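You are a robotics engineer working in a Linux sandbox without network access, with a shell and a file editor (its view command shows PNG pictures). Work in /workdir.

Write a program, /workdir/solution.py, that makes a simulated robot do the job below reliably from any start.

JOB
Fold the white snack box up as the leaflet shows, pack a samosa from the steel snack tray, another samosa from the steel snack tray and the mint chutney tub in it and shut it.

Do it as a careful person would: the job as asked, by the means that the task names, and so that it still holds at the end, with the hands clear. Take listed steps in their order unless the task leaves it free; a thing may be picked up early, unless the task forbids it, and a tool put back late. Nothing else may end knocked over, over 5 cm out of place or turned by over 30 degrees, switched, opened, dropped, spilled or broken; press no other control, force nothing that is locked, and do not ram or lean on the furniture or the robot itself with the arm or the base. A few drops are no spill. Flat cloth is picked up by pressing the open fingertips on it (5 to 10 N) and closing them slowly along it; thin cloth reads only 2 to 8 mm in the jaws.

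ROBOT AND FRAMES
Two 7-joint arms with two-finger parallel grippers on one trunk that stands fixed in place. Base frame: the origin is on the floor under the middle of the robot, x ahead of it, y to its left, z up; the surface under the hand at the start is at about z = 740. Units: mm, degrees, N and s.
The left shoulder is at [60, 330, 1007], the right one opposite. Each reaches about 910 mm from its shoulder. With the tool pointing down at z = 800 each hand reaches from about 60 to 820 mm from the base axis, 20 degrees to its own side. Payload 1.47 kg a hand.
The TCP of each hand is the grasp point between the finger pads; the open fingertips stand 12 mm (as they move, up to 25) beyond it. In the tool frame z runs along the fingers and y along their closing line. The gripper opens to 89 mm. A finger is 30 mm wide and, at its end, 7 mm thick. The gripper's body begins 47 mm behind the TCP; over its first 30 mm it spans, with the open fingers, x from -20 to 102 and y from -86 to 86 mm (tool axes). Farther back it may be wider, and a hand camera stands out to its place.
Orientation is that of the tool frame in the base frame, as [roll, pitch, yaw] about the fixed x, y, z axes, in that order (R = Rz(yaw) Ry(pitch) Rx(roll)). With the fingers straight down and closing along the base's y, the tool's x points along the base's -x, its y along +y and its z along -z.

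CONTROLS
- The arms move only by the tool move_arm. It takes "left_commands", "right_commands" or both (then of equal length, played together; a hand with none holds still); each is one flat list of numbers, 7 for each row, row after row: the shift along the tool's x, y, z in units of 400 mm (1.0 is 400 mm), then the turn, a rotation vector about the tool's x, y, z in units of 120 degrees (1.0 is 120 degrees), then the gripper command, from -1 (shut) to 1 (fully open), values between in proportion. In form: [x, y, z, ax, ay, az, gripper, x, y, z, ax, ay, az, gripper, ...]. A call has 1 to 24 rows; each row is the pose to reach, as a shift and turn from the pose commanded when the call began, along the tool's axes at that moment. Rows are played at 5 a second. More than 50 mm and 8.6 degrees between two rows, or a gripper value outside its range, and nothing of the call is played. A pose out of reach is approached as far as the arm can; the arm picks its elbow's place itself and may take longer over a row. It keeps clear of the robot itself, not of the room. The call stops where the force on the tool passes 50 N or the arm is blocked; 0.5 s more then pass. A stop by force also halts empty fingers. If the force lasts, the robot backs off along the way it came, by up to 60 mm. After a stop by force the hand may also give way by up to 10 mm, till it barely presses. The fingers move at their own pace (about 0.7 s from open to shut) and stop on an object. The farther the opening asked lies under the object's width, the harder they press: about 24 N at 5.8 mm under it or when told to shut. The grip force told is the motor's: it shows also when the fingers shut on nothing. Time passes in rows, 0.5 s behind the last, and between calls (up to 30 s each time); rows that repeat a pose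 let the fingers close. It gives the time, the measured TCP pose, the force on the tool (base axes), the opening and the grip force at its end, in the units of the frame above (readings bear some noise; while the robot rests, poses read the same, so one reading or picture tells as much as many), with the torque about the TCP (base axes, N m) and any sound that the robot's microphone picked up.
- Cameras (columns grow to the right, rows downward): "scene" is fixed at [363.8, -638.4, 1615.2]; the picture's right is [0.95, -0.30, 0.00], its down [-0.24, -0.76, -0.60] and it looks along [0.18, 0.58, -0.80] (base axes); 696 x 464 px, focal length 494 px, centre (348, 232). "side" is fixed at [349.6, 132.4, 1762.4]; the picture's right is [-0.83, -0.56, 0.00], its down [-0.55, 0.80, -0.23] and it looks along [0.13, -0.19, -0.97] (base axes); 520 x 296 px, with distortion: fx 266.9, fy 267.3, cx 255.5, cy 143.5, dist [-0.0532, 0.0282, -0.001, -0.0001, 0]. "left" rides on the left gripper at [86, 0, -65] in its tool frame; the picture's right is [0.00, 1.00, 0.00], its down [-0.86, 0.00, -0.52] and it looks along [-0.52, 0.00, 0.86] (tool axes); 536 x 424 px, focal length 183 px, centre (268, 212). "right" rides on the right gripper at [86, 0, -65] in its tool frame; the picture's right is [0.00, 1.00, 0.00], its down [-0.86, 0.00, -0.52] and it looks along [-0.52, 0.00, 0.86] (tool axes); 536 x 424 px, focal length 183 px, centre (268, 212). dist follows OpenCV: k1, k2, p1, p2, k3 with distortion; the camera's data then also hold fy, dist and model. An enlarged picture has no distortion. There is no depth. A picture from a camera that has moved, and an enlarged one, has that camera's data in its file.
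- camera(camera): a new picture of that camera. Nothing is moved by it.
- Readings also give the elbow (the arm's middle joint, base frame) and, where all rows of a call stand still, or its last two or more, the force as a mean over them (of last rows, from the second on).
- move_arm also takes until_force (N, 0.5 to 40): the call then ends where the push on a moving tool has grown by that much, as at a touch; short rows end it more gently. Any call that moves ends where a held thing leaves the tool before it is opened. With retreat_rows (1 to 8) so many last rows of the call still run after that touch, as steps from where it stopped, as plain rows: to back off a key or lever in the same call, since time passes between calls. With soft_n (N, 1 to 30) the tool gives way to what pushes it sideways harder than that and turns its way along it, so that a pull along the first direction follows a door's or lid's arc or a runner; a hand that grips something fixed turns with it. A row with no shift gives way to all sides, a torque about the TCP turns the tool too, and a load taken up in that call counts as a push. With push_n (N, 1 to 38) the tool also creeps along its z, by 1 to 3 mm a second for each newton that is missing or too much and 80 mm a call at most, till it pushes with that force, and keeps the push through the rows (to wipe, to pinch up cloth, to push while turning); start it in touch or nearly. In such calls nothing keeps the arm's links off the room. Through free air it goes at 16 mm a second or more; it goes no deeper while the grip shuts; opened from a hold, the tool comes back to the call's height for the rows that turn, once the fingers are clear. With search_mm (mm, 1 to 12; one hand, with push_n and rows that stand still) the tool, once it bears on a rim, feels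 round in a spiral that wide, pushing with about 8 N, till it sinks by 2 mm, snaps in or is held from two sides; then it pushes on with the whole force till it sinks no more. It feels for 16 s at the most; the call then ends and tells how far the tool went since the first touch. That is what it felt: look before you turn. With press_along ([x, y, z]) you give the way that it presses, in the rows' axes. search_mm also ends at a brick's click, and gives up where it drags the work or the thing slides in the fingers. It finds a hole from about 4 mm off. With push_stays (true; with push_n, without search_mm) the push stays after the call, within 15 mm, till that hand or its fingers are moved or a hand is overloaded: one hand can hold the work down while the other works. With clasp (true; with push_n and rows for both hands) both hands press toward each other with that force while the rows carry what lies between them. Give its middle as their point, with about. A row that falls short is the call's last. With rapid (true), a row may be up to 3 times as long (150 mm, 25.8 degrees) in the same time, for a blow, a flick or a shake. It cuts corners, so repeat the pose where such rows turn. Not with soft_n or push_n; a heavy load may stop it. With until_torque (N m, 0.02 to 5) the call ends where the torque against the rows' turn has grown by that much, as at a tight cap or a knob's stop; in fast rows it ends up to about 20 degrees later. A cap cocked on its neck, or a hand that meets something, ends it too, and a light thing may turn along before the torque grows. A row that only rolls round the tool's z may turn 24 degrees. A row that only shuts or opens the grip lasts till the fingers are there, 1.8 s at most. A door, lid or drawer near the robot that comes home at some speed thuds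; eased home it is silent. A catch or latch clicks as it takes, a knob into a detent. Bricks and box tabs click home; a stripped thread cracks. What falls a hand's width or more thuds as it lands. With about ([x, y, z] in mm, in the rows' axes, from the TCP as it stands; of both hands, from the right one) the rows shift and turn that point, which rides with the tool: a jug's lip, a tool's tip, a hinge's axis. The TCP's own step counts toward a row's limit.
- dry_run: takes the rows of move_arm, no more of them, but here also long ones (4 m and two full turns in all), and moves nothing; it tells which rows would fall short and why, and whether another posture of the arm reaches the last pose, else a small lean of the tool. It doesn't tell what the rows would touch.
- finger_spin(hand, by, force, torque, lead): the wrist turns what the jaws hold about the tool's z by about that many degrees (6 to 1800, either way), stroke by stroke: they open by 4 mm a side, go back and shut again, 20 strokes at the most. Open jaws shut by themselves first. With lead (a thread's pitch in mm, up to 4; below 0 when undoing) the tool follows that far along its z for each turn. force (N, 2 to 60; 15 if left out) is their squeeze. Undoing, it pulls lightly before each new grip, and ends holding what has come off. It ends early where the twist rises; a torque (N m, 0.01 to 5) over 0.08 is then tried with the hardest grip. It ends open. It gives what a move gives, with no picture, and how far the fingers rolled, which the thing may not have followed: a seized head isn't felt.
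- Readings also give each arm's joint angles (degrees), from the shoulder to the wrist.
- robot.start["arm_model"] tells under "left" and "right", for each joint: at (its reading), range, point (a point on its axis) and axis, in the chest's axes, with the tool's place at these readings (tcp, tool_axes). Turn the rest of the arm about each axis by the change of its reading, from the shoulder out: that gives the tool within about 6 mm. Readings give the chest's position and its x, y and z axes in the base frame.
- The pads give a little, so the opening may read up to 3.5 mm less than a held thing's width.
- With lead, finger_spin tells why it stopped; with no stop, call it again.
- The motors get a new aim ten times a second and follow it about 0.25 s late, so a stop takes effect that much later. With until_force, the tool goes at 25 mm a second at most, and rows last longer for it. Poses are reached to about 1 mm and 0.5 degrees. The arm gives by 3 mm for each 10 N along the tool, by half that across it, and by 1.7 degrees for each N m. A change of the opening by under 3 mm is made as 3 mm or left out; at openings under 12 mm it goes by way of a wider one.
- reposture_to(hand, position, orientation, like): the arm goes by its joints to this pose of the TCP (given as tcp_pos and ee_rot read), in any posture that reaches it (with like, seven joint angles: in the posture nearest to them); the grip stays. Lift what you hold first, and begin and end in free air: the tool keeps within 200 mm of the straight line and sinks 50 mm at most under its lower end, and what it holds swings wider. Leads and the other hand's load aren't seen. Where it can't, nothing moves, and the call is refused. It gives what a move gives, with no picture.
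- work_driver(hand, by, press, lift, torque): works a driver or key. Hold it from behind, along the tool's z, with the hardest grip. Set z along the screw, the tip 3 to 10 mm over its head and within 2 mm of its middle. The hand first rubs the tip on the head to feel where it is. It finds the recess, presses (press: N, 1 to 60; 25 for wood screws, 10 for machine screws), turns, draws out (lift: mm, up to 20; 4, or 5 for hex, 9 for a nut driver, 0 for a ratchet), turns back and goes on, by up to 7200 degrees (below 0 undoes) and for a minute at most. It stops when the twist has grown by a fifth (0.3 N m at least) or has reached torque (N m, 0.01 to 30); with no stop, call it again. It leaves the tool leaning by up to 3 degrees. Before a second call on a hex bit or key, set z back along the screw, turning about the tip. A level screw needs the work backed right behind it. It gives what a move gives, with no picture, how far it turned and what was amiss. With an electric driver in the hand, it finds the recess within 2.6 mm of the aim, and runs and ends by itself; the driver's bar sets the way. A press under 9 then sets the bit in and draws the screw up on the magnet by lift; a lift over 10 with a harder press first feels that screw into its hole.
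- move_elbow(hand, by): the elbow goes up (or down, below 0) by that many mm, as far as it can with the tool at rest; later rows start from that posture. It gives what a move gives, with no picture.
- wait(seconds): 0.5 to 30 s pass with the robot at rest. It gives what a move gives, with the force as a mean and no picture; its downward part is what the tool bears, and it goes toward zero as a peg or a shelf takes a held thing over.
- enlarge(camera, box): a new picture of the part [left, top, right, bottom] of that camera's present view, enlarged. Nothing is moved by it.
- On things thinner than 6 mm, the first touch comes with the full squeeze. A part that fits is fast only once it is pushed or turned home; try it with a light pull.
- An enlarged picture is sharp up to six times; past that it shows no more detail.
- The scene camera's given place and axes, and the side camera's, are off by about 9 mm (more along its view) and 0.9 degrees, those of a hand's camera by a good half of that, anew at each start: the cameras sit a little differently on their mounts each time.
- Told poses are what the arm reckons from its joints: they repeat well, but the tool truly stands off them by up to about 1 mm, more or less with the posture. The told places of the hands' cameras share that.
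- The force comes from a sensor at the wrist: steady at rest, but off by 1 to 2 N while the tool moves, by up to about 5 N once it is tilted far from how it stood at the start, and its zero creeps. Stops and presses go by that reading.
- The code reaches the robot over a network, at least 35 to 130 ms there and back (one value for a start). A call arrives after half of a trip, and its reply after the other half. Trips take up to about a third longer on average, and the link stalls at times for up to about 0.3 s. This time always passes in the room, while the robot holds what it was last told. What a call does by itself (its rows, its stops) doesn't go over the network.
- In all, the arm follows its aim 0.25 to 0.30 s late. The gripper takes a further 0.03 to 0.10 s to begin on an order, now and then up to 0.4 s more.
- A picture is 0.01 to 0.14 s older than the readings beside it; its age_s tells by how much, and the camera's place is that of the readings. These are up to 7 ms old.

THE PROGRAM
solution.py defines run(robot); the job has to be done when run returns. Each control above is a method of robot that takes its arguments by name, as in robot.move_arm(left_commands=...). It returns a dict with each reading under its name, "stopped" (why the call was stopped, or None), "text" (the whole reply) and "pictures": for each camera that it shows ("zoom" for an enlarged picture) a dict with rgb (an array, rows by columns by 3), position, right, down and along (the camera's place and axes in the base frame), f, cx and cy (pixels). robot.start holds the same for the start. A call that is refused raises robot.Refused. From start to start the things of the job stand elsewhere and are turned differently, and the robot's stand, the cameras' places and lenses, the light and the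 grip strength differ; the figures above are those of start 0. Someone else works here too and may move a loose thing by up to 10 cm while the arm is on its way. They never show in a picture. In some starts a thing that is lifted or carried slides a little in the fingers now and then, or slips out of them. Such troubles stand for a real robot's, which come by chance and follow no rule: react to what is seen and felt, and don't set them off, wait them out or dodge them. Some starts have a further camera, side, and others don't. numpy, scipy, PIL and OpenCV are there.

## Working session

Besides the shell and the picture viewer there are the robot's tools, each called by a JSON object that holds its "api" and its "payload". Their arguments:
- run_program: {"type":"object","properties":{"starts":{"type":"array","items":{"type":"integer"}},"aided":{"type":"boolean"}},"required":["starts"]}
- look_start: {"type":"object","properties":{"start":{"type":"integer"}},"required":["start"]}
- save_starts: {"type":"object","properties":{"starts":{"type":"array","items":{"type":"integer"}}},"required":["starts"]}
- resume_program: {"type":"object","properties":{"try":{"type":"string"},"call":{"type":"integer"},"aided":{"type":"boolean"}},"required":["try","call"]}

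Start 0 reads:
time: 0.0
left_tcp_pos: [451.8, 251.8, 1065.9]
left_ee_rot: [-180.0, 0.0, 179.8]
left_force: [0.0, 0.0, 0.0]
left_torque: [0.0, 0.0, 0.0]
left_grip_width: 88.7
left_grip_force: 0.0
left_joint angles: [67.4, -24.0, -45.8, 116.1, -17.1, 81.6, -153.3]
left_elbow: [62.0, 424.1, 1289.9]
right_tcp_pos: [430.8, -168.2, 1020.6]
right_ee_rot: [180.0, 0.0, -179.9]
right_force: [0.0, 0.0, 0.0]
right_torque: [0.0, 0.0, 0.0]
right_grip_width: 88.7
right_grip_force: 0.0
right_joint angles: [82.6, -23.9, -50.4, 122.2, -18.9, 74.5, -140.1]
right_elbow: [89.0, -423.0, 1287.9]
chest position: [-0.1, -0.1, 1007.0]
chest axes: [[1.0, 0.0004, 0.0], [-0.0004, 1.0, 0.0], [0.0, 0.0, 1.0]]
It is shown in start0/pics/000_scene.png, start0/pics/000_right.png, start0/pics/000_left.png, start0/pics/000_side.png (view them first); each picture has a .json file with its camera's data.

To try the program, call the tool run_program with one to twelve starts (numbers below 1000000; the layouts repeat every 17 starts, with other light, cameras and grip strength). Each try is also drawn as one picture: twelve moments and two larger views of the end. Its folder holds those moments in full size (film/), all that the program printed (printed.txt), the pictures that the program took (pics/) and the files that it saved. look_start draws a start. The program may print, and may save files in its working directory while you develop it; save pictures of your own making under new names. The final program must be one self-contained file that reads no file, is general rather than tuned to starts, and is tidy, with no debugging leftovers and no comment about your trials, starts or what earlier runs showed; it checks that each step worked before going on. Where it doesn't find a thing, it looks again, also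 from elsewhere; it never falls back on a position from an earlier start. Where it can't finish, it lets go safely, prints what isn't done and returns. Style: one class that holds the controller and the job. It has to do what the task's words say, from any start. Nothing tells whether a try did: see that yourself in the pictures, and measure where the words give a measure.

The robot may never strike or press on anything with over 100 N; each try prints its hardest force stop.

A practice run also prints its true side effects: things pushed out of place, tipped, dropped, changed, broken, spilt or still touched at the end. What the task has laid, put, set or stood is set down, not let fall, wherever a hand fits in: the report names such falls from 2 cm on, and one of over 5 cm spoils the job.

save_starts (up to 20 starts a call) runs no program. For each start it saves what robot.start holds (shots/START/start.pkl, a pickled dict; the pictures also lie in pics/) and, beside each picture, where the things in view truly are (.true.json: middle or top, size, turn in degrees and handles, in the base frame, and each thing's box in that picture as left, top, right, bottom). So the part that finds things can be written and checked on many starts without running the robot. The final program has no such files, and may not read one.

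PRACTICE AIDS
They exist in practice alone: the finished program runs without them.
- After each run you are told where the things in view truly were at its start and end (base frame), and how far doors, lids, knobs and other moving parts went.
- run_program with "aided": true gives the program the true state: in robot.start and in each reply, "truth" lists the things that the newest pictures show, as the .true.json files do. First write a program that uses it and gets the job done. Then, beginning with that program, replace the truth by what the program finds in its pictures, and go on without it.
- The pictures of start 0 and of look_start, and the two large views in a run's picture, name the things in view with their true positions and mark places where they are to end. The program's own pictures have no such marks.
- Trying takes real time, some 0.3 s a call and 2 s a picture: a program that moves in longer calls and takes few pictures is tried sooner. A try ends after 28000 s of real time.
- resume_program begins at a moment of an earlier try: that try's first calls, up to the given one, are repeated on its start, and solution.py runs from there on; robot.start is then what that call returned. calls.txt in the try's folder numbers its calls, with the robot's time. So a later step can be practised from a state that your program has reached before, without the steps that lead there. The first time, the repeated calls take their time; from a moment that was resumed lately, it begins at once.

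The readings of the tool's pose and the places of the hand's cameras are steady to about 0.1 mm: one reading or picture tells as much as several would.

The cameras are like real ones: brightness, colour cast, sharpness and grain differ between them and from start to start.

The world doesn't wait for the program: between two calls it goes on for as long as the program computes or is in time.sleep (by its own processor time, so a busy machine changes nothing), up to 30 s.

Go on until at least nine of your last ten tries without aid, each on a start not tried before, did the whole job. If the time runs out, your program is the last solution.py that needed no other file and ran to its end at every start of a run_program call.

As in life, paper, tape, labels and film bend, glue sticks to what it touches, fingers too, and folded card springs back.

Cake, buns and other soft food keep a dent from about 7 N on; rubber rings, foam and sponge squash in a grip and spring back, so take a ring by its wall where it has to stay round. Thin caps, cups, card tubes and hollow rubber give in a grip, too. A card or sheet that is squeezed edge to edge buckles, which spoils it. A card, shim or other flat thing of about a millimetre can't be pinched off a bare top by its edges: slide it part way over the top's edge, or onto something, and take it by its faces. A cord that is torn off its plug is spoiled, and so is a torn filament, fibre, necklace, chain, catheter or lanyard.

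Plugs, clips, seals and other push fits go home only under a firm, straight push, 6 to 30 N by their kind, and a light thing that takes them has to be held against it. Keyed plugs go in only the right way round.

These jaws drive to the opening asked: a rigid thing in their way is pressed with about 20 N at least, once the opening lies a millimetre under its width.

```bash
cd /workdir; ls -laR . | head -50; cat start0/pics/*.json; nproc; free -g
```

```text
.:
total 16
drwxr-xr-x  4 agent agent 4096 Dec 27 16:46 .
drwxr-xr-x 22 root  root  4096 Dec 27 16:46 ..
drwxr-xr-x  2 agent agent 4096 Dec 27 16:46 pics
drwxr-xr-x  3 agent agent 4096 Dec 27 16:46 start0

./pics:
total 8
drwxr-xr-x 2 agent agent 4096 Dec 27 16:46 .
drwxr-xr-x 4 agent agent 4096 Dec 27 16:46 ..

./start0:
total 12
drwxr-xr-x 3 agent agent 4096 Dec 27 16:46 .
drwxr-xr-x 4 agent agent 4096 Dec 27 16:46 ..
drwxr-xr-x 2 agent agent 4096 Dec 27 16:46 pics

./start0/pics:
total 1344
drwxr-xr-x 2 agent agent   4096 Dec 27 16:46 .
drwxr-xr-x 3 agent agent   4096 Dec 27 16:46 ..
-rw-r--r-- 1 agent agent    193 Jan  1  1970 000_left.json
-rw-r--r-- 1 agent agent 289017 Jan  1  1970 000_left.png
-rw-r--r-- 1 agent agent    194 Jan  1  1970 000_right.json
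-rw-r--r-- 1 agent agent 311207 Jan  1  1970 000_right.png
-rw-r--r-- 1 agent agent    194 Jan  1  1970 000_scene.json
-rw-r--r-- 1 agent agent 524121 Jan  1  1970 000_scene.png
-rw-r--r-- 1 agent agent    272 Jan  1  1970 000_side.json
-rw-r--r-- 1 agent agent 222828 Jan  1  1970 000_side.png
{"position": [365.8, 251.6, 1130.7], "right": [0.0029, 1.0, 0.0004], "down": [0.8554, -0.0027, 0.5179], "along": [0.5179, -0.0013, -0.8554], "f": 183.4, "cx": 268.0, "cy": 212.0, "age_s": 0.12}{"position": [343.8, -168.3, 1085.1], "right": [-0.0018, 1.0, 0.0006], "down": [0.8559, 0.0012, 0.5172], "along": [0.5172, 0.0014, -0.8559], "f": 183.4, "cx": 268.0, "cy": 212.0, "age_s": 0.098}{"position": [363.8, -638.4, 1615.2], "right": [0.9541, -0.2995, 0.0], "down": [-0.2389, -0.761, -0.6032], "along": [0.1806, 0.5755, -0.7976], "f": 494.4, "cx": 348.0, "cy": 232.0, "age_s": 0.1}{"position": [349.6, 132.4, 1762.4], "right": [-0.8274, -0.5616, 0.0], "down": [-0.546, 0.8044, -0.234], "along": [0.1314, -0.1936, -0.9722], "f": 266.9, "cx": 255.5, "cy": 143.5, "fy": 267.3, "dist": [-0.0532, 0.0282, -0.001, -0.0001, 0], "model": "radial", "age_s": 0.1}2
               total        used        free      shared  buff/cache   available
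Mem:               3           0           3           0           0           3
Swap:              0           0           0
```

View /workdir/start0/pics/000_scene.png

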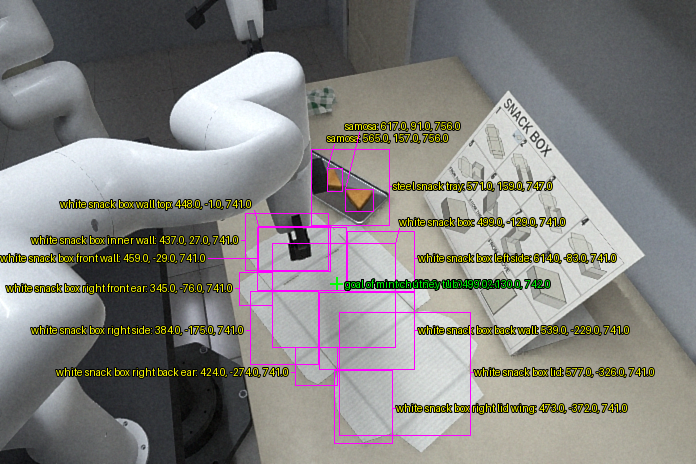

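View /workdir/start0/pics/000_right.png

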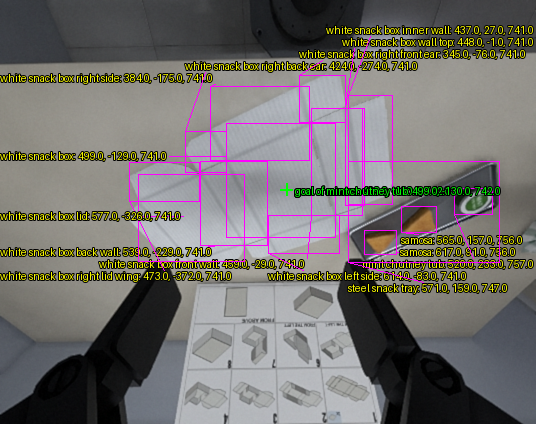

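View /workdir/start0/pics/000_left.png

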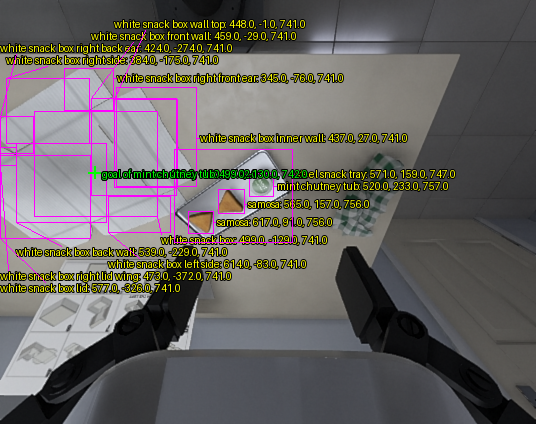

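View /workdir/start0/pics/000_side.png

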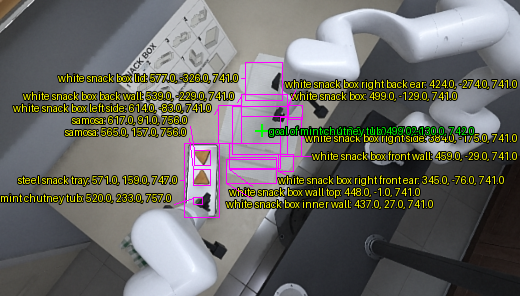

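{"api": "save_starts", "payload": {"starts": [0,1,2,3,4,5,6,7,8,9,10,11,12,13,14,15,16]}}

```text
shots/0: start.pkl, pics/000_scene.true.json, pics/000_right.true.json, pics/000_left.true.json, pics/000_side.true.json
shots/1: start.pkl, pics/000_scene.true.json, pics/000_right.true.json, pics/000_left.true.json, pics/000_side.true.json
shots/2: start.pkl, pics/000_scene.true.json, pics/000_right.true.json, pics/000_left.true.json, pics/000_side.true.json
shots/3: start.pkl, pics/000_scene.true.json, pics/000_right.true.json, pics/000_left.true.json, pics/000_side.true.json
shots/4: start.pkl, pics/000_scene.true.json, pics/000_right.true.json, pics/000_left.true.json, pics/000_side.true.json
shots/5: start.pkl, pics/000_scene.true.json, pics/000_right.true.json, pics/000_left.true.json, pics/000_side.true.json
shots/6: start.pkl, pics/000_scene.true.json, pics/000_right.true.json, pics/000_left.true.json, pics/000_side.true.json
shots/7: start.pkl, pics/000_scene.true.json, pics/000_right.true.json, pics/000_left.true.json, pics/000_side.true.json
shots/8: start.pkl, pics/000_scene.true.json, pics/000_right.true.json, pics/000_left.true.json, pics/000_side.true.json
shots/9: start.pkl, pics/000_scene.true.json, pics/000_right.true.json, pics/000_left.true.json, pics/000_side.true.json
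shots/10: start.pkl, pics/000_scene.true.json, pics/000_right.true.json, pics/000_left.true.json, pics/000_side.true.json
shots/11: start.pkl, pics/000_scene.true.json, pics/000_right.true.json, pics/000_left.true.json, pics/000_side.true.json
shots/12: start.pkl, pics/000_scene.true.json, pics/000_right.true.json, pics/000_left.true.json, pics/000_side.true.json
shots/13: start.pkl, pics/000_scene.true.json, pics/000_right.true.json, pics/000_left.true.json, pics/000_side.true.json
shots/14: start.pkl, pics/000_scene.true.json, pics/000_right.true.json, pics/000_left.true.json, pics/000_side.true.json
shots/15: start.pkl, pics/000_scene.true.json, pics/000_right.true.json, pics/000_left.true.json, pics/000_side.true.json
shots/16: start.pkl, pics/000_scene.true.json, pics/000_right.true.json, pics/000_left.true.json, pics/000_side.true.json
```

```bash
cd /workdir; ls shots shots/0 shots/0/*; cat shots/0/pics/*scene*.true.json; python3 -c "
import pickle
d=pickle.load(open('shots/0/start.pkl','rb'))
for k,v in d.items():
    if k!='pictures': print(k, repr(v))
"; python3 --version; pip list 2>/dev/null
```

```text
shots/0/start.pkl

shots:
0
1
10
11
12
13
14
15
16
2
3
4
5
6
7
8
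9

shots/0:
pics
start.pkl

shots/0/pics:
000_left.json
000_left.png
000_left.true.json
000_right.json
000_right.png
000_right.true.json
000_scene.json
000_scene.png
000_scene.true.json
000_side.json
000_side.png
000_side.true.json
{"time_s": 0.0, "things": [{"name": "white snack box", "centre": [499.0, -129.0, 741.0], "size": [192.0, 159.0, 2.0], "yaw": -158.0, "tilt": 0, "foot_top_z": [740.0, 742.0], "box": [272, 243, 395, 347]}, {"name": "samosa", "centre": [565.0, 157.0, 756.0], "size": [63.0, 56.0, 21.0], "yaw": 92.0, "tilt": 1, "foot_top_z": [744.0, 767.0], "box": [327, 168, 342, 191]}, {"name": "white snack box inside", "top": [499.0, -130.0, 742.0], "size": [166.0, 126.0], "yaw": -158.0}, {"name": "samosa", "centre": [617.0, 91.0, 756.0], "size": [63.0, 57.0, 21.0], "yaw": 42.0, "tilt": 1, "foot_top_z": [744.0, 767.0], "box": [345, 189, 373, 211]}, {"name": "mint chutney tub", "centre": [520.0, 233.0, 757.0], "size": [51.0, 51.0, 24.0], "yaw": 34.0, "tilt": 1, "foot_top_z": [745.0, 769.0]}, {"name": "white snack box right side", "centre": [384.0, -175.0, 741.0], "moves": "turns", "axis": [-0.37, 0.93, 0.0], "pivot": [410.0, -165.0, 741.0], "now": 0.0, "shut_open": [90.0, 0.0], "box": [250, 291, 318, 364]}, {"name": "white snack box right back ear", "centre": [424.0, -274.0, 741.0], "handles": [[436.0, -293.0, 741.0]], "moves": "turns", "axis": [-0.93, -0.37, 0.0], "pivot": [412.0, -247.0, 741.0], "now": -0.0, "shut_open": [90.0, 0.0], "box": [295, 347, 337, 385]}, {"name": "white snack box back wall", "centre": [539.0, -229.0, 741.0], "moves": "turns", "axis": [-0.93, -0.37, 0.0], "pivot": [529.0, -203.0, 741.0], "now": -0.0, "shut_open": [90.0, 0.0], "box": [319, 292, 414, 369]}, {"name": "white snack box right front ear", "centre": [345.0, -76.0, 741.0], "handles":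 [[340.0, -53.0, 741.0]], "moves": "turns", "axis": [0.93, 0.37, 0.0], "pivot": [355.0, -104.0, 741.0], "now": 0.0, "shut_open": [90.0, 0.0], "box": [239, 272, 272, 305]}, {"name": "white snack box front wall", "centre": [459.0, -29.0, 741.0], "moves": "turns", "axis": [0.93, 0.37, 0.0], "pivot": [469.0, -55.0, 741.0], "now": 0.0, "shut_open": [90.0, 0.0], "box": [257, 227, 346, 290]}, {"name": "white snack box wall top", "centre": [448.0, -1.0, 741.0], "moves": "turns", "axis": [0.93, 0.37, 0.0], "pivot": [449.0, -3.0, 741.0], "now": 0.0, "shut_open": [90.0, 0.0], "box": [258, 226, 330, 271]}, {"name": "white snack box inner wall", "centre": [437.0, 27.0, 741.0], "handles": [[429.0, 45.0, 741.0]], "moves": "turns", "axis": [0.93, 0.37, 0.0], "pivot": [447.0, 1.0, 741.0], "now": 0.0, "shut_open": [90.0, 0.0], "box": [245, 213, 328, 270]}, {"name": "white snack box left side", "centre": [614.0, -83.0, 741.0], "moves": "turns", "axis": [0.37, -0.93, 0.0], "pivot": [588.0, -94.0, 741.0], "now": -0.2, "shut_open": [90.0, 0.0], "box": [347, 231, 414, 291]}, {"name": "white snack box right lid wing", "centre": [473.0, -372.0, 741.0], "handles": [[460.0, -392.0, 741.0]], "moves": "turns", "axis": [-0.37, 0.93, 0.0], "pivot": [492.0, -360.0, 741.0], "now": 0.0, "shut_open": [90.0, 0.0], "box": [334, 370, 392, 443]}, {"name": "white snack box lid", "centre": [577.0, -326.0, 741.0], "moves": "turns", "axis": [-0.93, -0.37, 0.0], "pivot": [549.0, -255.0, 741.0], "now": -0.0, "shut_open": [90.0, 0.0], "box": [339, 312, 470, 435]}, {"name": "steel snack tray", "centre": [571.0, 159.0, 747.0], "size": [120.0, 280.0, 12.0], "yaw": 34.0, "tilt": 1, "foot_top_z": [740.0, 754.0], "box": [311, 149, 389, 225]}]}stopped None
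text 'time: 0.0\nleft_tcp_pos: [451.8, 251.8, 1065.9]\nleft_ee_rot: [-180.0, 0.0, 179.8]\nleft_force: [0.0, 0.0, 0.0]\nleft_torque: [0.0, 0.0, 0.0]\nleft_grip_width: 88.7\nleft_grip_force: 0.0\nleft_joint angles: [67.4, -24.0, -45.8, 116.1, -17.1, 81.6, -153.3]\nleft_elbow: [62.0, 424.1, 1289.9]\nright_tcp_pos: [430.8, -168.2, 1020.6]\nright_ee_rot: [180.0, 0.0, -179.9]\nright_force: [0.0, 0.0, 0.0]\nright_torque: [0.0, 0.0, 0.0]\nright_grip_width: 88.7\nright_grip_force: 0.0\nright_joint angles: [82.6, -23.9, -50.4, 122.2, -18.9, 74.5, -140.1]\nright_elbow: [89.0, -423.0, 1287.9]\nchest position: [-0.1, -0.1, 1007.0]\nchest axes: [[1.0, 0.0004, 0.0], [-0.0004, 1.0, 0.0], [0.0, 0.0, 1.0]]'
time 0.0
left_tcp_pos [451.8, 251.8, 1065.9]
left_ee_rot [-180.0, 0.0, 179.8]
left_force [0.0, 0.0, 0.0]
left_torque [0.0, 0.0, 0.0]
left_grip_width 88.7
left_grip_force 0.0
left_joint angles [67.4, -24.0, -45.8, 116.1, -17.1, 81.6, -153.3]
left_elbow [62.0, 424.1, 1289.9]
right_tcp_pos [430.8, -168.2, 1020.6]
right_ee_rot [180.0, 0.0, -179.9]
right_force [0.0, 0.0, 0.0]
right_torque [0.0, 0.0, 0.0]
right_grip_width 88.7
right_grip_force 0.0
right_joint angles [82.6, -23.9, -50.4, 122.2, -18.9, 74.5, -140.1]
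right_elbow [89.0, -423.0, 1287.9]
chest position [-0.1, -0.1, 1007.0]
chest axes [[1.0, 0.0004, 0.0], [-0.0004, 1.0, 0.0], [0.0, 0.0, 1.0]]
arm_model {'left': {'at': [67.44, -24.03, -45.75, 116.09, -17.14, 81.55, -153.33], 'range': [[-175.0, 175.0], [-116.0, 118.0], [-175.0, 175.0], [-3.0, 181.0], [-175.0, 175.0], [-95.0, 178.0], [-175.0, 175.0]], 'point': [[60.0, 330.0, 0.0], [60.0, 330.0, 0.0], [14.2, 440.2, 267.6], [61.8, 423.7, 282.5], [384.0, 286.1, 305.6], [384.0, 286.1, 305.6], [451.9, 251.7, 208.7]], 'axis': [[0.0, 0.0, -1.0], [0.9234, 0.3837, 0.0], [0.1563, -0.376, -0.9133], [0.3933, 0.8719, -0.2917], [-0.8824, 0.447, 0.1464], [0.4519, 0.8921, -0.0002], [-0.0003, 0.0004, 1.0]], 'slides': [False, False, False, False, False, False, False], 'tcp': [451.9, 251.6, 58.9], 'tool_axes': [[-1.0, 0.0033, -0.0003], [0.0033, 1.0, -0.0004], [0.0003, -0.0004, -1.0]]}, 'right': {'at': [82.61, -23.93, -50.38, 122.16, -18.92, 74.51, -140.06], 'range': [[-175.0, 175.0], [-116.0, 118.0], [-175.0, 175.0], [-3.0, 181.0], [-175.0, 175.0], [-95.0, 178.0], [-175.0, 175.0]], 'point': [[60.0, -330.0, 0.0], [60.0, -330.0, 0.0], [44.7, -447.9, 267.8], [88.7, -422.7, 281.4], [372.7, -217.1, 260.4], [372.7, -217.1, 260.4], [430.8, -168.3, 163.4]], 'axis': [[0.0, 0.0, 1.0], [-0.9917, 0.1286, 0.0], [-0.0522, -0.4023, 0.914], [-0.5419, 0.7802, 0.3125], [0.7379, 0.6196, -0.2675], [-0.6431, 0.7658, 0.0], [-0.0004, -0.0003, -1.0]], 'slides': [False, False, False, False, False, False, False], 'tcp': [430.8, -168.3, 13.6], 'tool_axes': [[-1.0, -0.0015, 0.0004], [-0.0015, 1.0, -0.0003], [-0.0004, -0.0003, -1.0]]}}
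Python 3.13.15
```

```bash
cd /workdir; python3 -c "
import numpy, scipy, cv2, PIL; print(numpy.__version__, scipy.__version__, cv2.__version__, PIL.__version__)
"; python3 -c "import matplotlib" ; python3 -c "import mujoco"; 
cat > /workdir/t_list.py <<'E'
import json,glob,pickle
for s in range(17):
    T={}
    d=pickle.load(open(f'shots/{s}/start.pkl','rb'))
    print('---',s,list(d['pictures']),d['left_tcp_pos'],d['right_tcp_pos'], d['chest position'])
    seen=set()
    for f in glob.glob(f'shots/{s}/pics/*.true.json'):
        for t in json.load(open(f))['things']:
            k=(t['name'],tuple(t.get('centre',t.get('top'))))
            if k in seen: continue
            seen.add(k)
            if 'moves' not in t: print('  ',t['name'],t.get('centre',t.get('top')),t.get('size'),t.get('yaw'),t.get('foot_top_z'))
            elif 'lid' in t['name'] and 'wing' not in t['name']: print('  ',t['name'],t['centre'])
E
python3 t_list.py
```

```text
2.3.5 1.16.1 4.12.0 12.3.0
--- 0 ['scene', 'right', 'left', 'side'] [451.8, 251.8, 1065.9] [430.8, -168.2, 1020.6] [-0.1, -0.1, 1007.0]
   white snack box [499.0, -129.0, 741.0] [192.0, 159.0, 2.0] -158.0 [740.0, 742.0]
   samosa [565.0, 157.0, 756.0] [63.0, 56.0, 21.0] 92.0 [744.0, 767.0]
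   white snack box inside [499.0, -130.0, 742.0] [166.0, 126.0] -158.0 None
   samosa [617.0, 91.0, 756.0] [63.0, 57.0, 21.0] 42.0 [744.0, 767.0]
   mint chutney tub [520.0, 233.0, 757.0] [51.0, 51.0, 24.0] 34.0 [745.0, 769.0]
   white snack box lid [577.0, -326.0, 741.0]
   steel snack tray [571.0, 159.0, 747.0] [120.0, 280.0, 12.0] 34.0 [740.0, 754.0]
--- 1 ['scene', 'right', 'left', 'side'] [448.2, 114.1, 1024.4] [564.5, -333.0, 1030.5] [-0.1, -0.0, 1007.0]
   white snack box [440.0, -241.0, 741.0] [192.0, 159.0, 2.0] 180.0 [740.0, 742.0]
   samosa [380.0, 48.0, 754.0] [63.0, 57.0, 21.0] -49.0 [744.0, 765.0]
   white snack box inside [440.0, -242.0, 742.0] [166.0, 126.0] 180.0 None
   samosa [447.0, 98.0, 754.0] [63.0, 56.0, 21.0] 1.0 [744.0, 765.0]
   mint chutney tub [524.0, 141.0, 756.0] [51.0, 51.0, 24.0] -57.0 [744.0, 767.0]
   steel snack tray [449.0, 92.0, 746.0] [120.0, 280.0, 12.0] -57.0 [740.0, 752.0]
   snack box leaflet [817.0, -241.0, 873.0] [420.0, 193.0, 265.0] -77.0 [740.0, 1005.0]
   white snack box lid [439.0, -452.0, 741.0]
--- 2 ['scene', 'right', 'left', 'side'] [481.6, 422.6, 999.0] [390.3, -31.3, 1078.3] [0.1, -0.1, 1007.1]
   white snack box [384.0, -26.0, 741.0] [192.0, 159.0, 2.0] -178.0 [740.0, 742.0]
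   samosa [483.0, 213.0, 756.0] [63.0, 57.0, 21.0] 91.0 [744.0, 767.0]
   white snack box inside [384.0, -27.0, 742.0] [166.0, 126.0] -178.0 None
   samosa [400.0, 219.0, 756.0] [63.0, 56.0, 21.0] 141.0 [744.0, 767.0]
   mint chutney tub [313.0, 236.0, 757.0] [51.0, 51.0, 24.0] 83.0 [745.0, 769.0]
   roti cloth [506.0, 581.0, 753.0] None None None
   steel snack tray [402.0, 225.0, 747.0] [120.0, 280.0, 12.0] 83.0 [740.0, 754.0]
--- 3 ['scene', 'right', 'left', 'side'] [424.1, 184.4, 1002.3] [441.3, -140.5, 997.5] [-0.0, -0.0, 1007.0]
   white snack box [382.0, -186.0, 741.0] [192.0, 159.0, 2.0] -174.0 [740.0, 742.0]
   samosa [564.0, 197.0, 754.0] [63.0, 56.0, 21.0] 92.0 [744.0, 765.0]
   white snack box inside [382.0, -187.0, 742.0] [166.0, 126.0] -174.0 None
   samosa [615.0, 131.0, 754.0] [63.0, 57.0, 21.0] 42.0 [744.0, 765.0]
   mint chutney tub [520.0, 274.0, 756.0] [51.0, 51.0, 24.0] 34.0 [744.0, 767.0]
   steel snack tray [570.0, 199.0, 746.0] [120.0, 280.0, 12.0] 34.0 [740.0, 752.0]
   snack box leaflet [709.0, -205.0, 873.0] [420.0, 193.0, 265.0] -101.0 [740.0, 1005.0]
--- 4 ['scene', 'right', 'left', 'side'] [421.0, 192.0, 1027.3] [477.0, -219.7, 977.7] [-0.1, 0.1, 1006.9]
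   white snack box [408.0, -214.0, 741.0] [192.0, 159.0, 2.0] -175.0 [740.0, 742.0]
   samosa [552.0, 200.0, 754.0] [63.0, 56.0, 21.0] 127.0 [744.0, 765.0]
   white snack box inside [408.0, -216.0, 742.0] [166.0, 126.0] -175.0 None
   samosa [632.0, 175.0, 754.0] [63.0, 57.0, 21.0] 77.0 [744.0, 765.0]
   mint chutney tub [472.0, 237.0, 756.0] [51.0, 51.0, 24.0] 69.0 [744.0, 767.0]
   snack box leaflet [717.0, -186.0, 873.0] [420.0, 193.0, 265.0] -102.0 [740.0, 1005.0]
   steel snack tray [556.0, 205.0, 746.0] [120.0, 280.0, 12.0] 69.0 [740.0, 752.0]
--- 5 ['scene', 'right', 'left', 'side'] [438.6, 222.6, 1002.5] [437.3, -151.6, 986.7] [-0.1, 0.2, 1007.0]
   white snack box [509.0, -240.0, 741.0] [192.0, 159.0, 2.0] -20.0 [740.0, 742.0]
   samosa [543.0, 192.0, 754.0] [63.0, 56.0, 21.0] -46.0 [744.0, 765.0]
   white snack box inside [509.0, -238.0, 742.0] [166.0, 126.0] -20.0 None
   samosa [461.0, 208.0, 754.0] [63.0, 57.0, 21.0] -96.0 [744.0, 765.0]
   mint chutney tub [627.0, 165.0, 756.0] [51.0, 51.0, 24.0] -104.0 [744.0, 767.0]
   steel snack tray [540.0, 187.0, 746.0] [120.0, 280.0, 12.0] -104.0 [740.0, 752.0]
   white snack box lid [581.0, -41.0, 741.0]
--- 6 ['scene', 'right', 'left', 'side'] [444.1, 251.6, 1015.1] [380.2, -96.3, 1063.5] [-0.1, 0.1, 1007.0]
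   white snack box [595.0, -82.0, 741.0] [192.0, 159.0, 2.0] -174.0 [740.0, 742.0]
   samosa [689.0, 252.0, 754.0] [63.0, 57.0, 21.0] -131.0 [744.0, 765.0]
   white snack box inside [595.0, -83.0, 742.0] [166.0, 126.0] -174.0 None
   samosa [748.0, 193.0, 754.0] [63.0, 56.0, 21.0] -81.0 [744.0, 765.0]
   mint chutney tub [803.0, 123.0, 756.0] [51.0, 51.0, 24.0] -139.0 [744.0, 767.0]
   steel snack tray [743.0, 190.0, 746.0] [120.0, 280.0, 12.0] -139.0 [740.0, 752.0]
   roti cloth [606.0, 531.0, 753.0] None None None
--- 7 ['scene', 'right', 'left', 'side'] [376.4, 107.3, 1070.1] [497.8, -257.2, 982.9] [-0.0, 0.2, 1007.0]
   white snack box [461.0, -237.0, 741.0] [192.0, 159.0, 2.0] 173.0 [740.0, 742.0]
   samosa [590.0, 116.0, 754.0] [63.0, 56.0, 21.0] -46.0 [744.0, 765.0]
   white snack box inside [461.0, -238.0, 742.0] [166.0, 126.0] 173.0 None
   samosa [507.0, 131.0, 754.0] [63.0, 57.0, 21.0] -96.0 [744.0, 765.0]
   mint chutney tub [674.0, 90.0, 756.0] [51.0, 51.0, 24.0] -104.0 [744.0, 767.0]
   snack box leaflet [728.0, -227.0, 873.0] [420.0, 193.0, 265.0] -103.0 [740.0, 1005.0]
   white snack box lid [433.0, -447.0, 741.0]
--- 8 ['scene', 'right', 'left', 'side'] [429.0, 268.7, 1017.7] [544.0, -204.2, 974.7] [0.0, 0.0, 1007.2]
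   white snack box [407.0, -139.0, 741.0] [192.0, 159.0, 2.0] 172.0 [740.0, 742.0]
   samosa [629.0, 284.0, 754.0] [63.0, 57.0, 21.0] -180.0 [744.0, 765.0]
   white snack box inside [407.0, -140.0, 742.0] [166.0, 126.0] 172.0 None
   samosa [623.0, 200.0, 754.0] [63.0, 56.0, 21.0] -130.0 [744.0, 765.0]
   mint chutney tub [605.0, 114.0, 756.0] [51.0, 51.0, 24.0] 172.0 [744.0, 767.0]
   snack box leaflet [807.0, -105.0, 873.0] [420.0, 193.0, 265.0] -90.0 [740.0, 1005.0]
   white snack box lid [379.0, -348.0, 741.0]
   steel snack tray [617.0, 203.0, 746.0] [120.0, 280.0, 12.0] 172.0 [740.0, 752.0]
--- 9 ['scene', 'right', 'left', 'side'] [409.3, 215.9, 1059.4] [445.0, -126.6, 1028.4] [-0.0, -0.0, 1007.1]
   white snack box [550.0, -69.0, 741.0] [192.0, 159.0, 2.0] 152.0 [740.0, 742.0]
   samosa [470.0, 167.0, 756.0] [63.0, 57.0, 21.0] -78.0 [744.0, 767.0]
   white snack box inside [549.0, -70.0, 742.0] [166.0, 126.0] 152.0 None
   samosa [553.0, 178.0, 756.0] [63.0, 56.0, 21.0] -28.0 [744.0, 767.0]
   mint chutney tub [642.0, 178.0, 757.0] [51.0, 51.0, 24.0] -86.0 [745.0, 769.0]
   white snack box lid [450.0, -256.0, 741.0]
   steel snack tray [552.0, 172.0, 747.0] [120.0, 280.0, 12.0] -86.0 [740.0, 755.0]
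--- 10 ['scene', 'right', 'left', 'side'] [440.4, 339.7, 992.2] [452.1, -99.2, 1027.8] [0.1, 0.1, 1006.9]
   white snack box [452.0, -56.0, 741.0] [192.0, 159.0, 2.0] 152.0 [740.0, 742.0]
   samosa [493.0, 303.0, 754.0] [63.0, 57.0, 21.0] -126.0 [744.0, 765.0]
   white snack box inside [451.0, -57.0, 742.0] [166.0, 126.0] 152.0 None
   samosa [556.0, 248.0, 754.0] [63.0, 56.0, 21.0] -76.0 [744.0, 765.0]
   mint chutney tub [616.0, 183.0, 756.0] [51.0, 51.0, 24.0] -134.0 [744.0, 767.0]
   steel snack tray [551.0, 245.0, 746.0] [120.0, 280.0, 12.0] -134.0 [740.0, 752.0]
   white snack box lid [351.0, -242.0, 741.0]
   roti cloth [506.0, 581.0, 753.0] None None None
--- 11 ['scene', 'right', 'left', 'side'] [458.1, 65.9, 1017.9] [433.7, -279.4, 996.6] [0.1, 0.2, 1006.9]
   white snack box [422.0, -239.0, 741.0] [192.0, 159.0, 2.0] -151.0 [740.0, 742.0]
   samosa [312.0, 59.0, 754.0] [63.0, 57.0, 21.0] -81.0 [744.0, 765.0]
   white snack box inside [423.0, -240.0, 742.0] [166.0, 126.0] -151.0 None
   samosa [396.0, 64.0, 754.0] [63.0, 56.0, 21.0] -31.0 [744.0, 765.0]
   mint chutney tub [484.0, 59.0, 756.0] [51.0, 51.0, 24.0] -89.0 [744.0, 767.0]
   steel snack tray [394.0, 59.0, 746.0] [120.0, 280.0, 12.0] -89.0 [740.0, 752.0]
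   white snack box lid [524.0, -424.0, 741.0]
--- 12 ['scene', 'right', 'left', 'side'] [405.0, 224.2, 1082.5] [451.8, -100.7, 994.5] [-0.1, 0.1, 1007.0]
   white snack box [492.0, -145.0, 741.0] [192.0, 159.0, 2.0] 151.0 [740.0, 742.0]
   samosa [585.0, 330.0, 754.0] [63.0, 57.0, 21.0] -171.0 [744.0, 765.0]
   white snack box inside [492.0, -146.0, 742.0] [166.0, 126.0] 151.0 None
   samosa [592.0, 247.0, 754.0] [63.0, 56.0, 21.0] -121.0 [744.0, 765.0]
   mint chutney tub [588.0, 158.0, 756.0] [51.0, 51.0, 24.0] -179.0 [744.0, 767.0]
   white snack box lid [390.0, -330.0, 741.0]
--- 13 ['scene', 'right', 'left', 'side'] [432.3, 164.7, 1060.9] [527.2, -234.1, 980.1] [0.1, 0.1, 1007.1]
   white snack box [415.0, -154.0, 741.0] [192.0, 159.0, 2.0] 164.0 [740.0, 742.0]
   samosa [432.0, 256.0, 754.0] [63.0, 57.0, 21.0] -129.0 [744.0, 765.0]
   white snack box inside [415.0, -155.0, 742.0] [166.0, 126.0] 164.0 None
   samosa [492.0, 198.0, 754.0] [63.0, 56.0, 21.0] -79.0 [744.0, 765.0]
   mint chutney tub [548.0, 129.0, 756.0] [51.0, 51.0, 24.0] -137.0 [744.0, 767.0]
   snack box leaflet [782.0, -132.0, 873.0] [420.0, 193.0, 265.0] -100.0 [740.0, 1005.0]
   white snack box lid [355.0, -357.0, 741.0]
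   steel snack tray [487.0, 195.0, 746.0] [120.0, 280.0, 12.0] -137.0 [740.0, 752.0]
--- 14 ['scene', 'right', 'left', 'side'] [377.6, 267.7, 1081.8] [432.5, -164.1, 1064.6] [0.1, -0.0, 1006.9]
   white snack box [480.0, -107.0, 741.0] [192.0, 159.0, 2.0] 143.0 [740.0, 742.0]
   samosa [617.0, 245.0, 754.0] [63.0, 56.0, 21.0] -50.0 [744.0, 765.0]
   white snack box inside [479.0, -108.0, 742.0] [166.0, 126.0] 143.0 None
   samosa [535.0, 267.0, 754.0] [63.0, 57.0, 21.0] -100.0 [744.0, 765.0]
   mint chutney tub [699.0, 213.0, 756.0] [51.0, 51.0, 24.0] -108.0 [744.0, 767.0]
   white snack box lid [352.0, -275.0, 741.0]
--- 15 ['scene', 'right', 'left', 'side'] [328.4, 627.0, 1017.6] [439.4, -144.7, 1031.0] [0.0, -0.1, 1007.1]
   white snack box [555.0, -158.0, 741.0] [192.0, 159.0, 2.0] 159.0 [740.0, 742.0]
   samosa [765.0, 139.0, 754.0] [63.0, 57.0, 21.0] 52.0 [744.0, 765.0]
   white snack box inside [554.0, -159.0, 742.0] [166.0, 126.0] 159.0 None
   samosa [703.0, 196.0, 754.0] [63.0, 56.0, 21.0] 102.0 [744.0, 765.0]
   mint chutney tub [647.0, 264.0, 756.0] [51.0, 51.0, 24.0] 44.0 [744.0, 767.0]
   white snack box lid [480.0, -356.0, 741.0]
--- 16 ['scene', 'right', 'left', 'side'] [432.1, 165.2, 1023.0] [432.9, -163.4, 1020.6] [-0.0, 0.1, 1007.0]
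   white snack box [473.0, -171.0, 741.0] [192.0, 159.0, 2.0] 171.0 [740.0, 742.0]
   samosa [618.0, 134.0, 754.0] [63.0, 56.0, 21.0] 166.0 [744.0, 765.0]
   white snack box inside [473.0, -172.0, 742.0] [166.0, 126.0] 171.0 None
   samosa [696.0, 164.0, 754.0] [63.0, 57.0, 21.0] 116.0 [744.0, 765.0]
   mint chutney tub [532.0, 111.0, 756.0] [51.0, 51.0, 24.0] 108.0 [744.0, 767.0]
   steel snack tray [618.0, 140.0, 746.0] [120.0, 280.0, 12.0] 108.0 [740.0, 752.0]Traceback (most recent call last):
  File "<string>", line 1, in <module>
    import matplotlib
ModuleNotFoundError: No module named 'matplotlib'
```

```bash
cd /workdir; mkdir -p v; python3 -c "
import cv2,numpy as np
for k,rg in enumerate([range(0,6),range(6,12),range(12,17)]):
    ims=[cv2.imread(f'shots/{s}/pics/000_scene.png') for s in rg]
    ims=[cv2.resize(i,(696,464)) for i in ims]
    while len(ims)<6: ims.append(ims[0]*0)
    cv2.imwrite(f'v/scenes{k}.png',np.vstack([np.hstack(ims[:2]),np.hstack(ims[2:4]),np.hstack(ims[4:])]))
"
```

```text
(no output)
```

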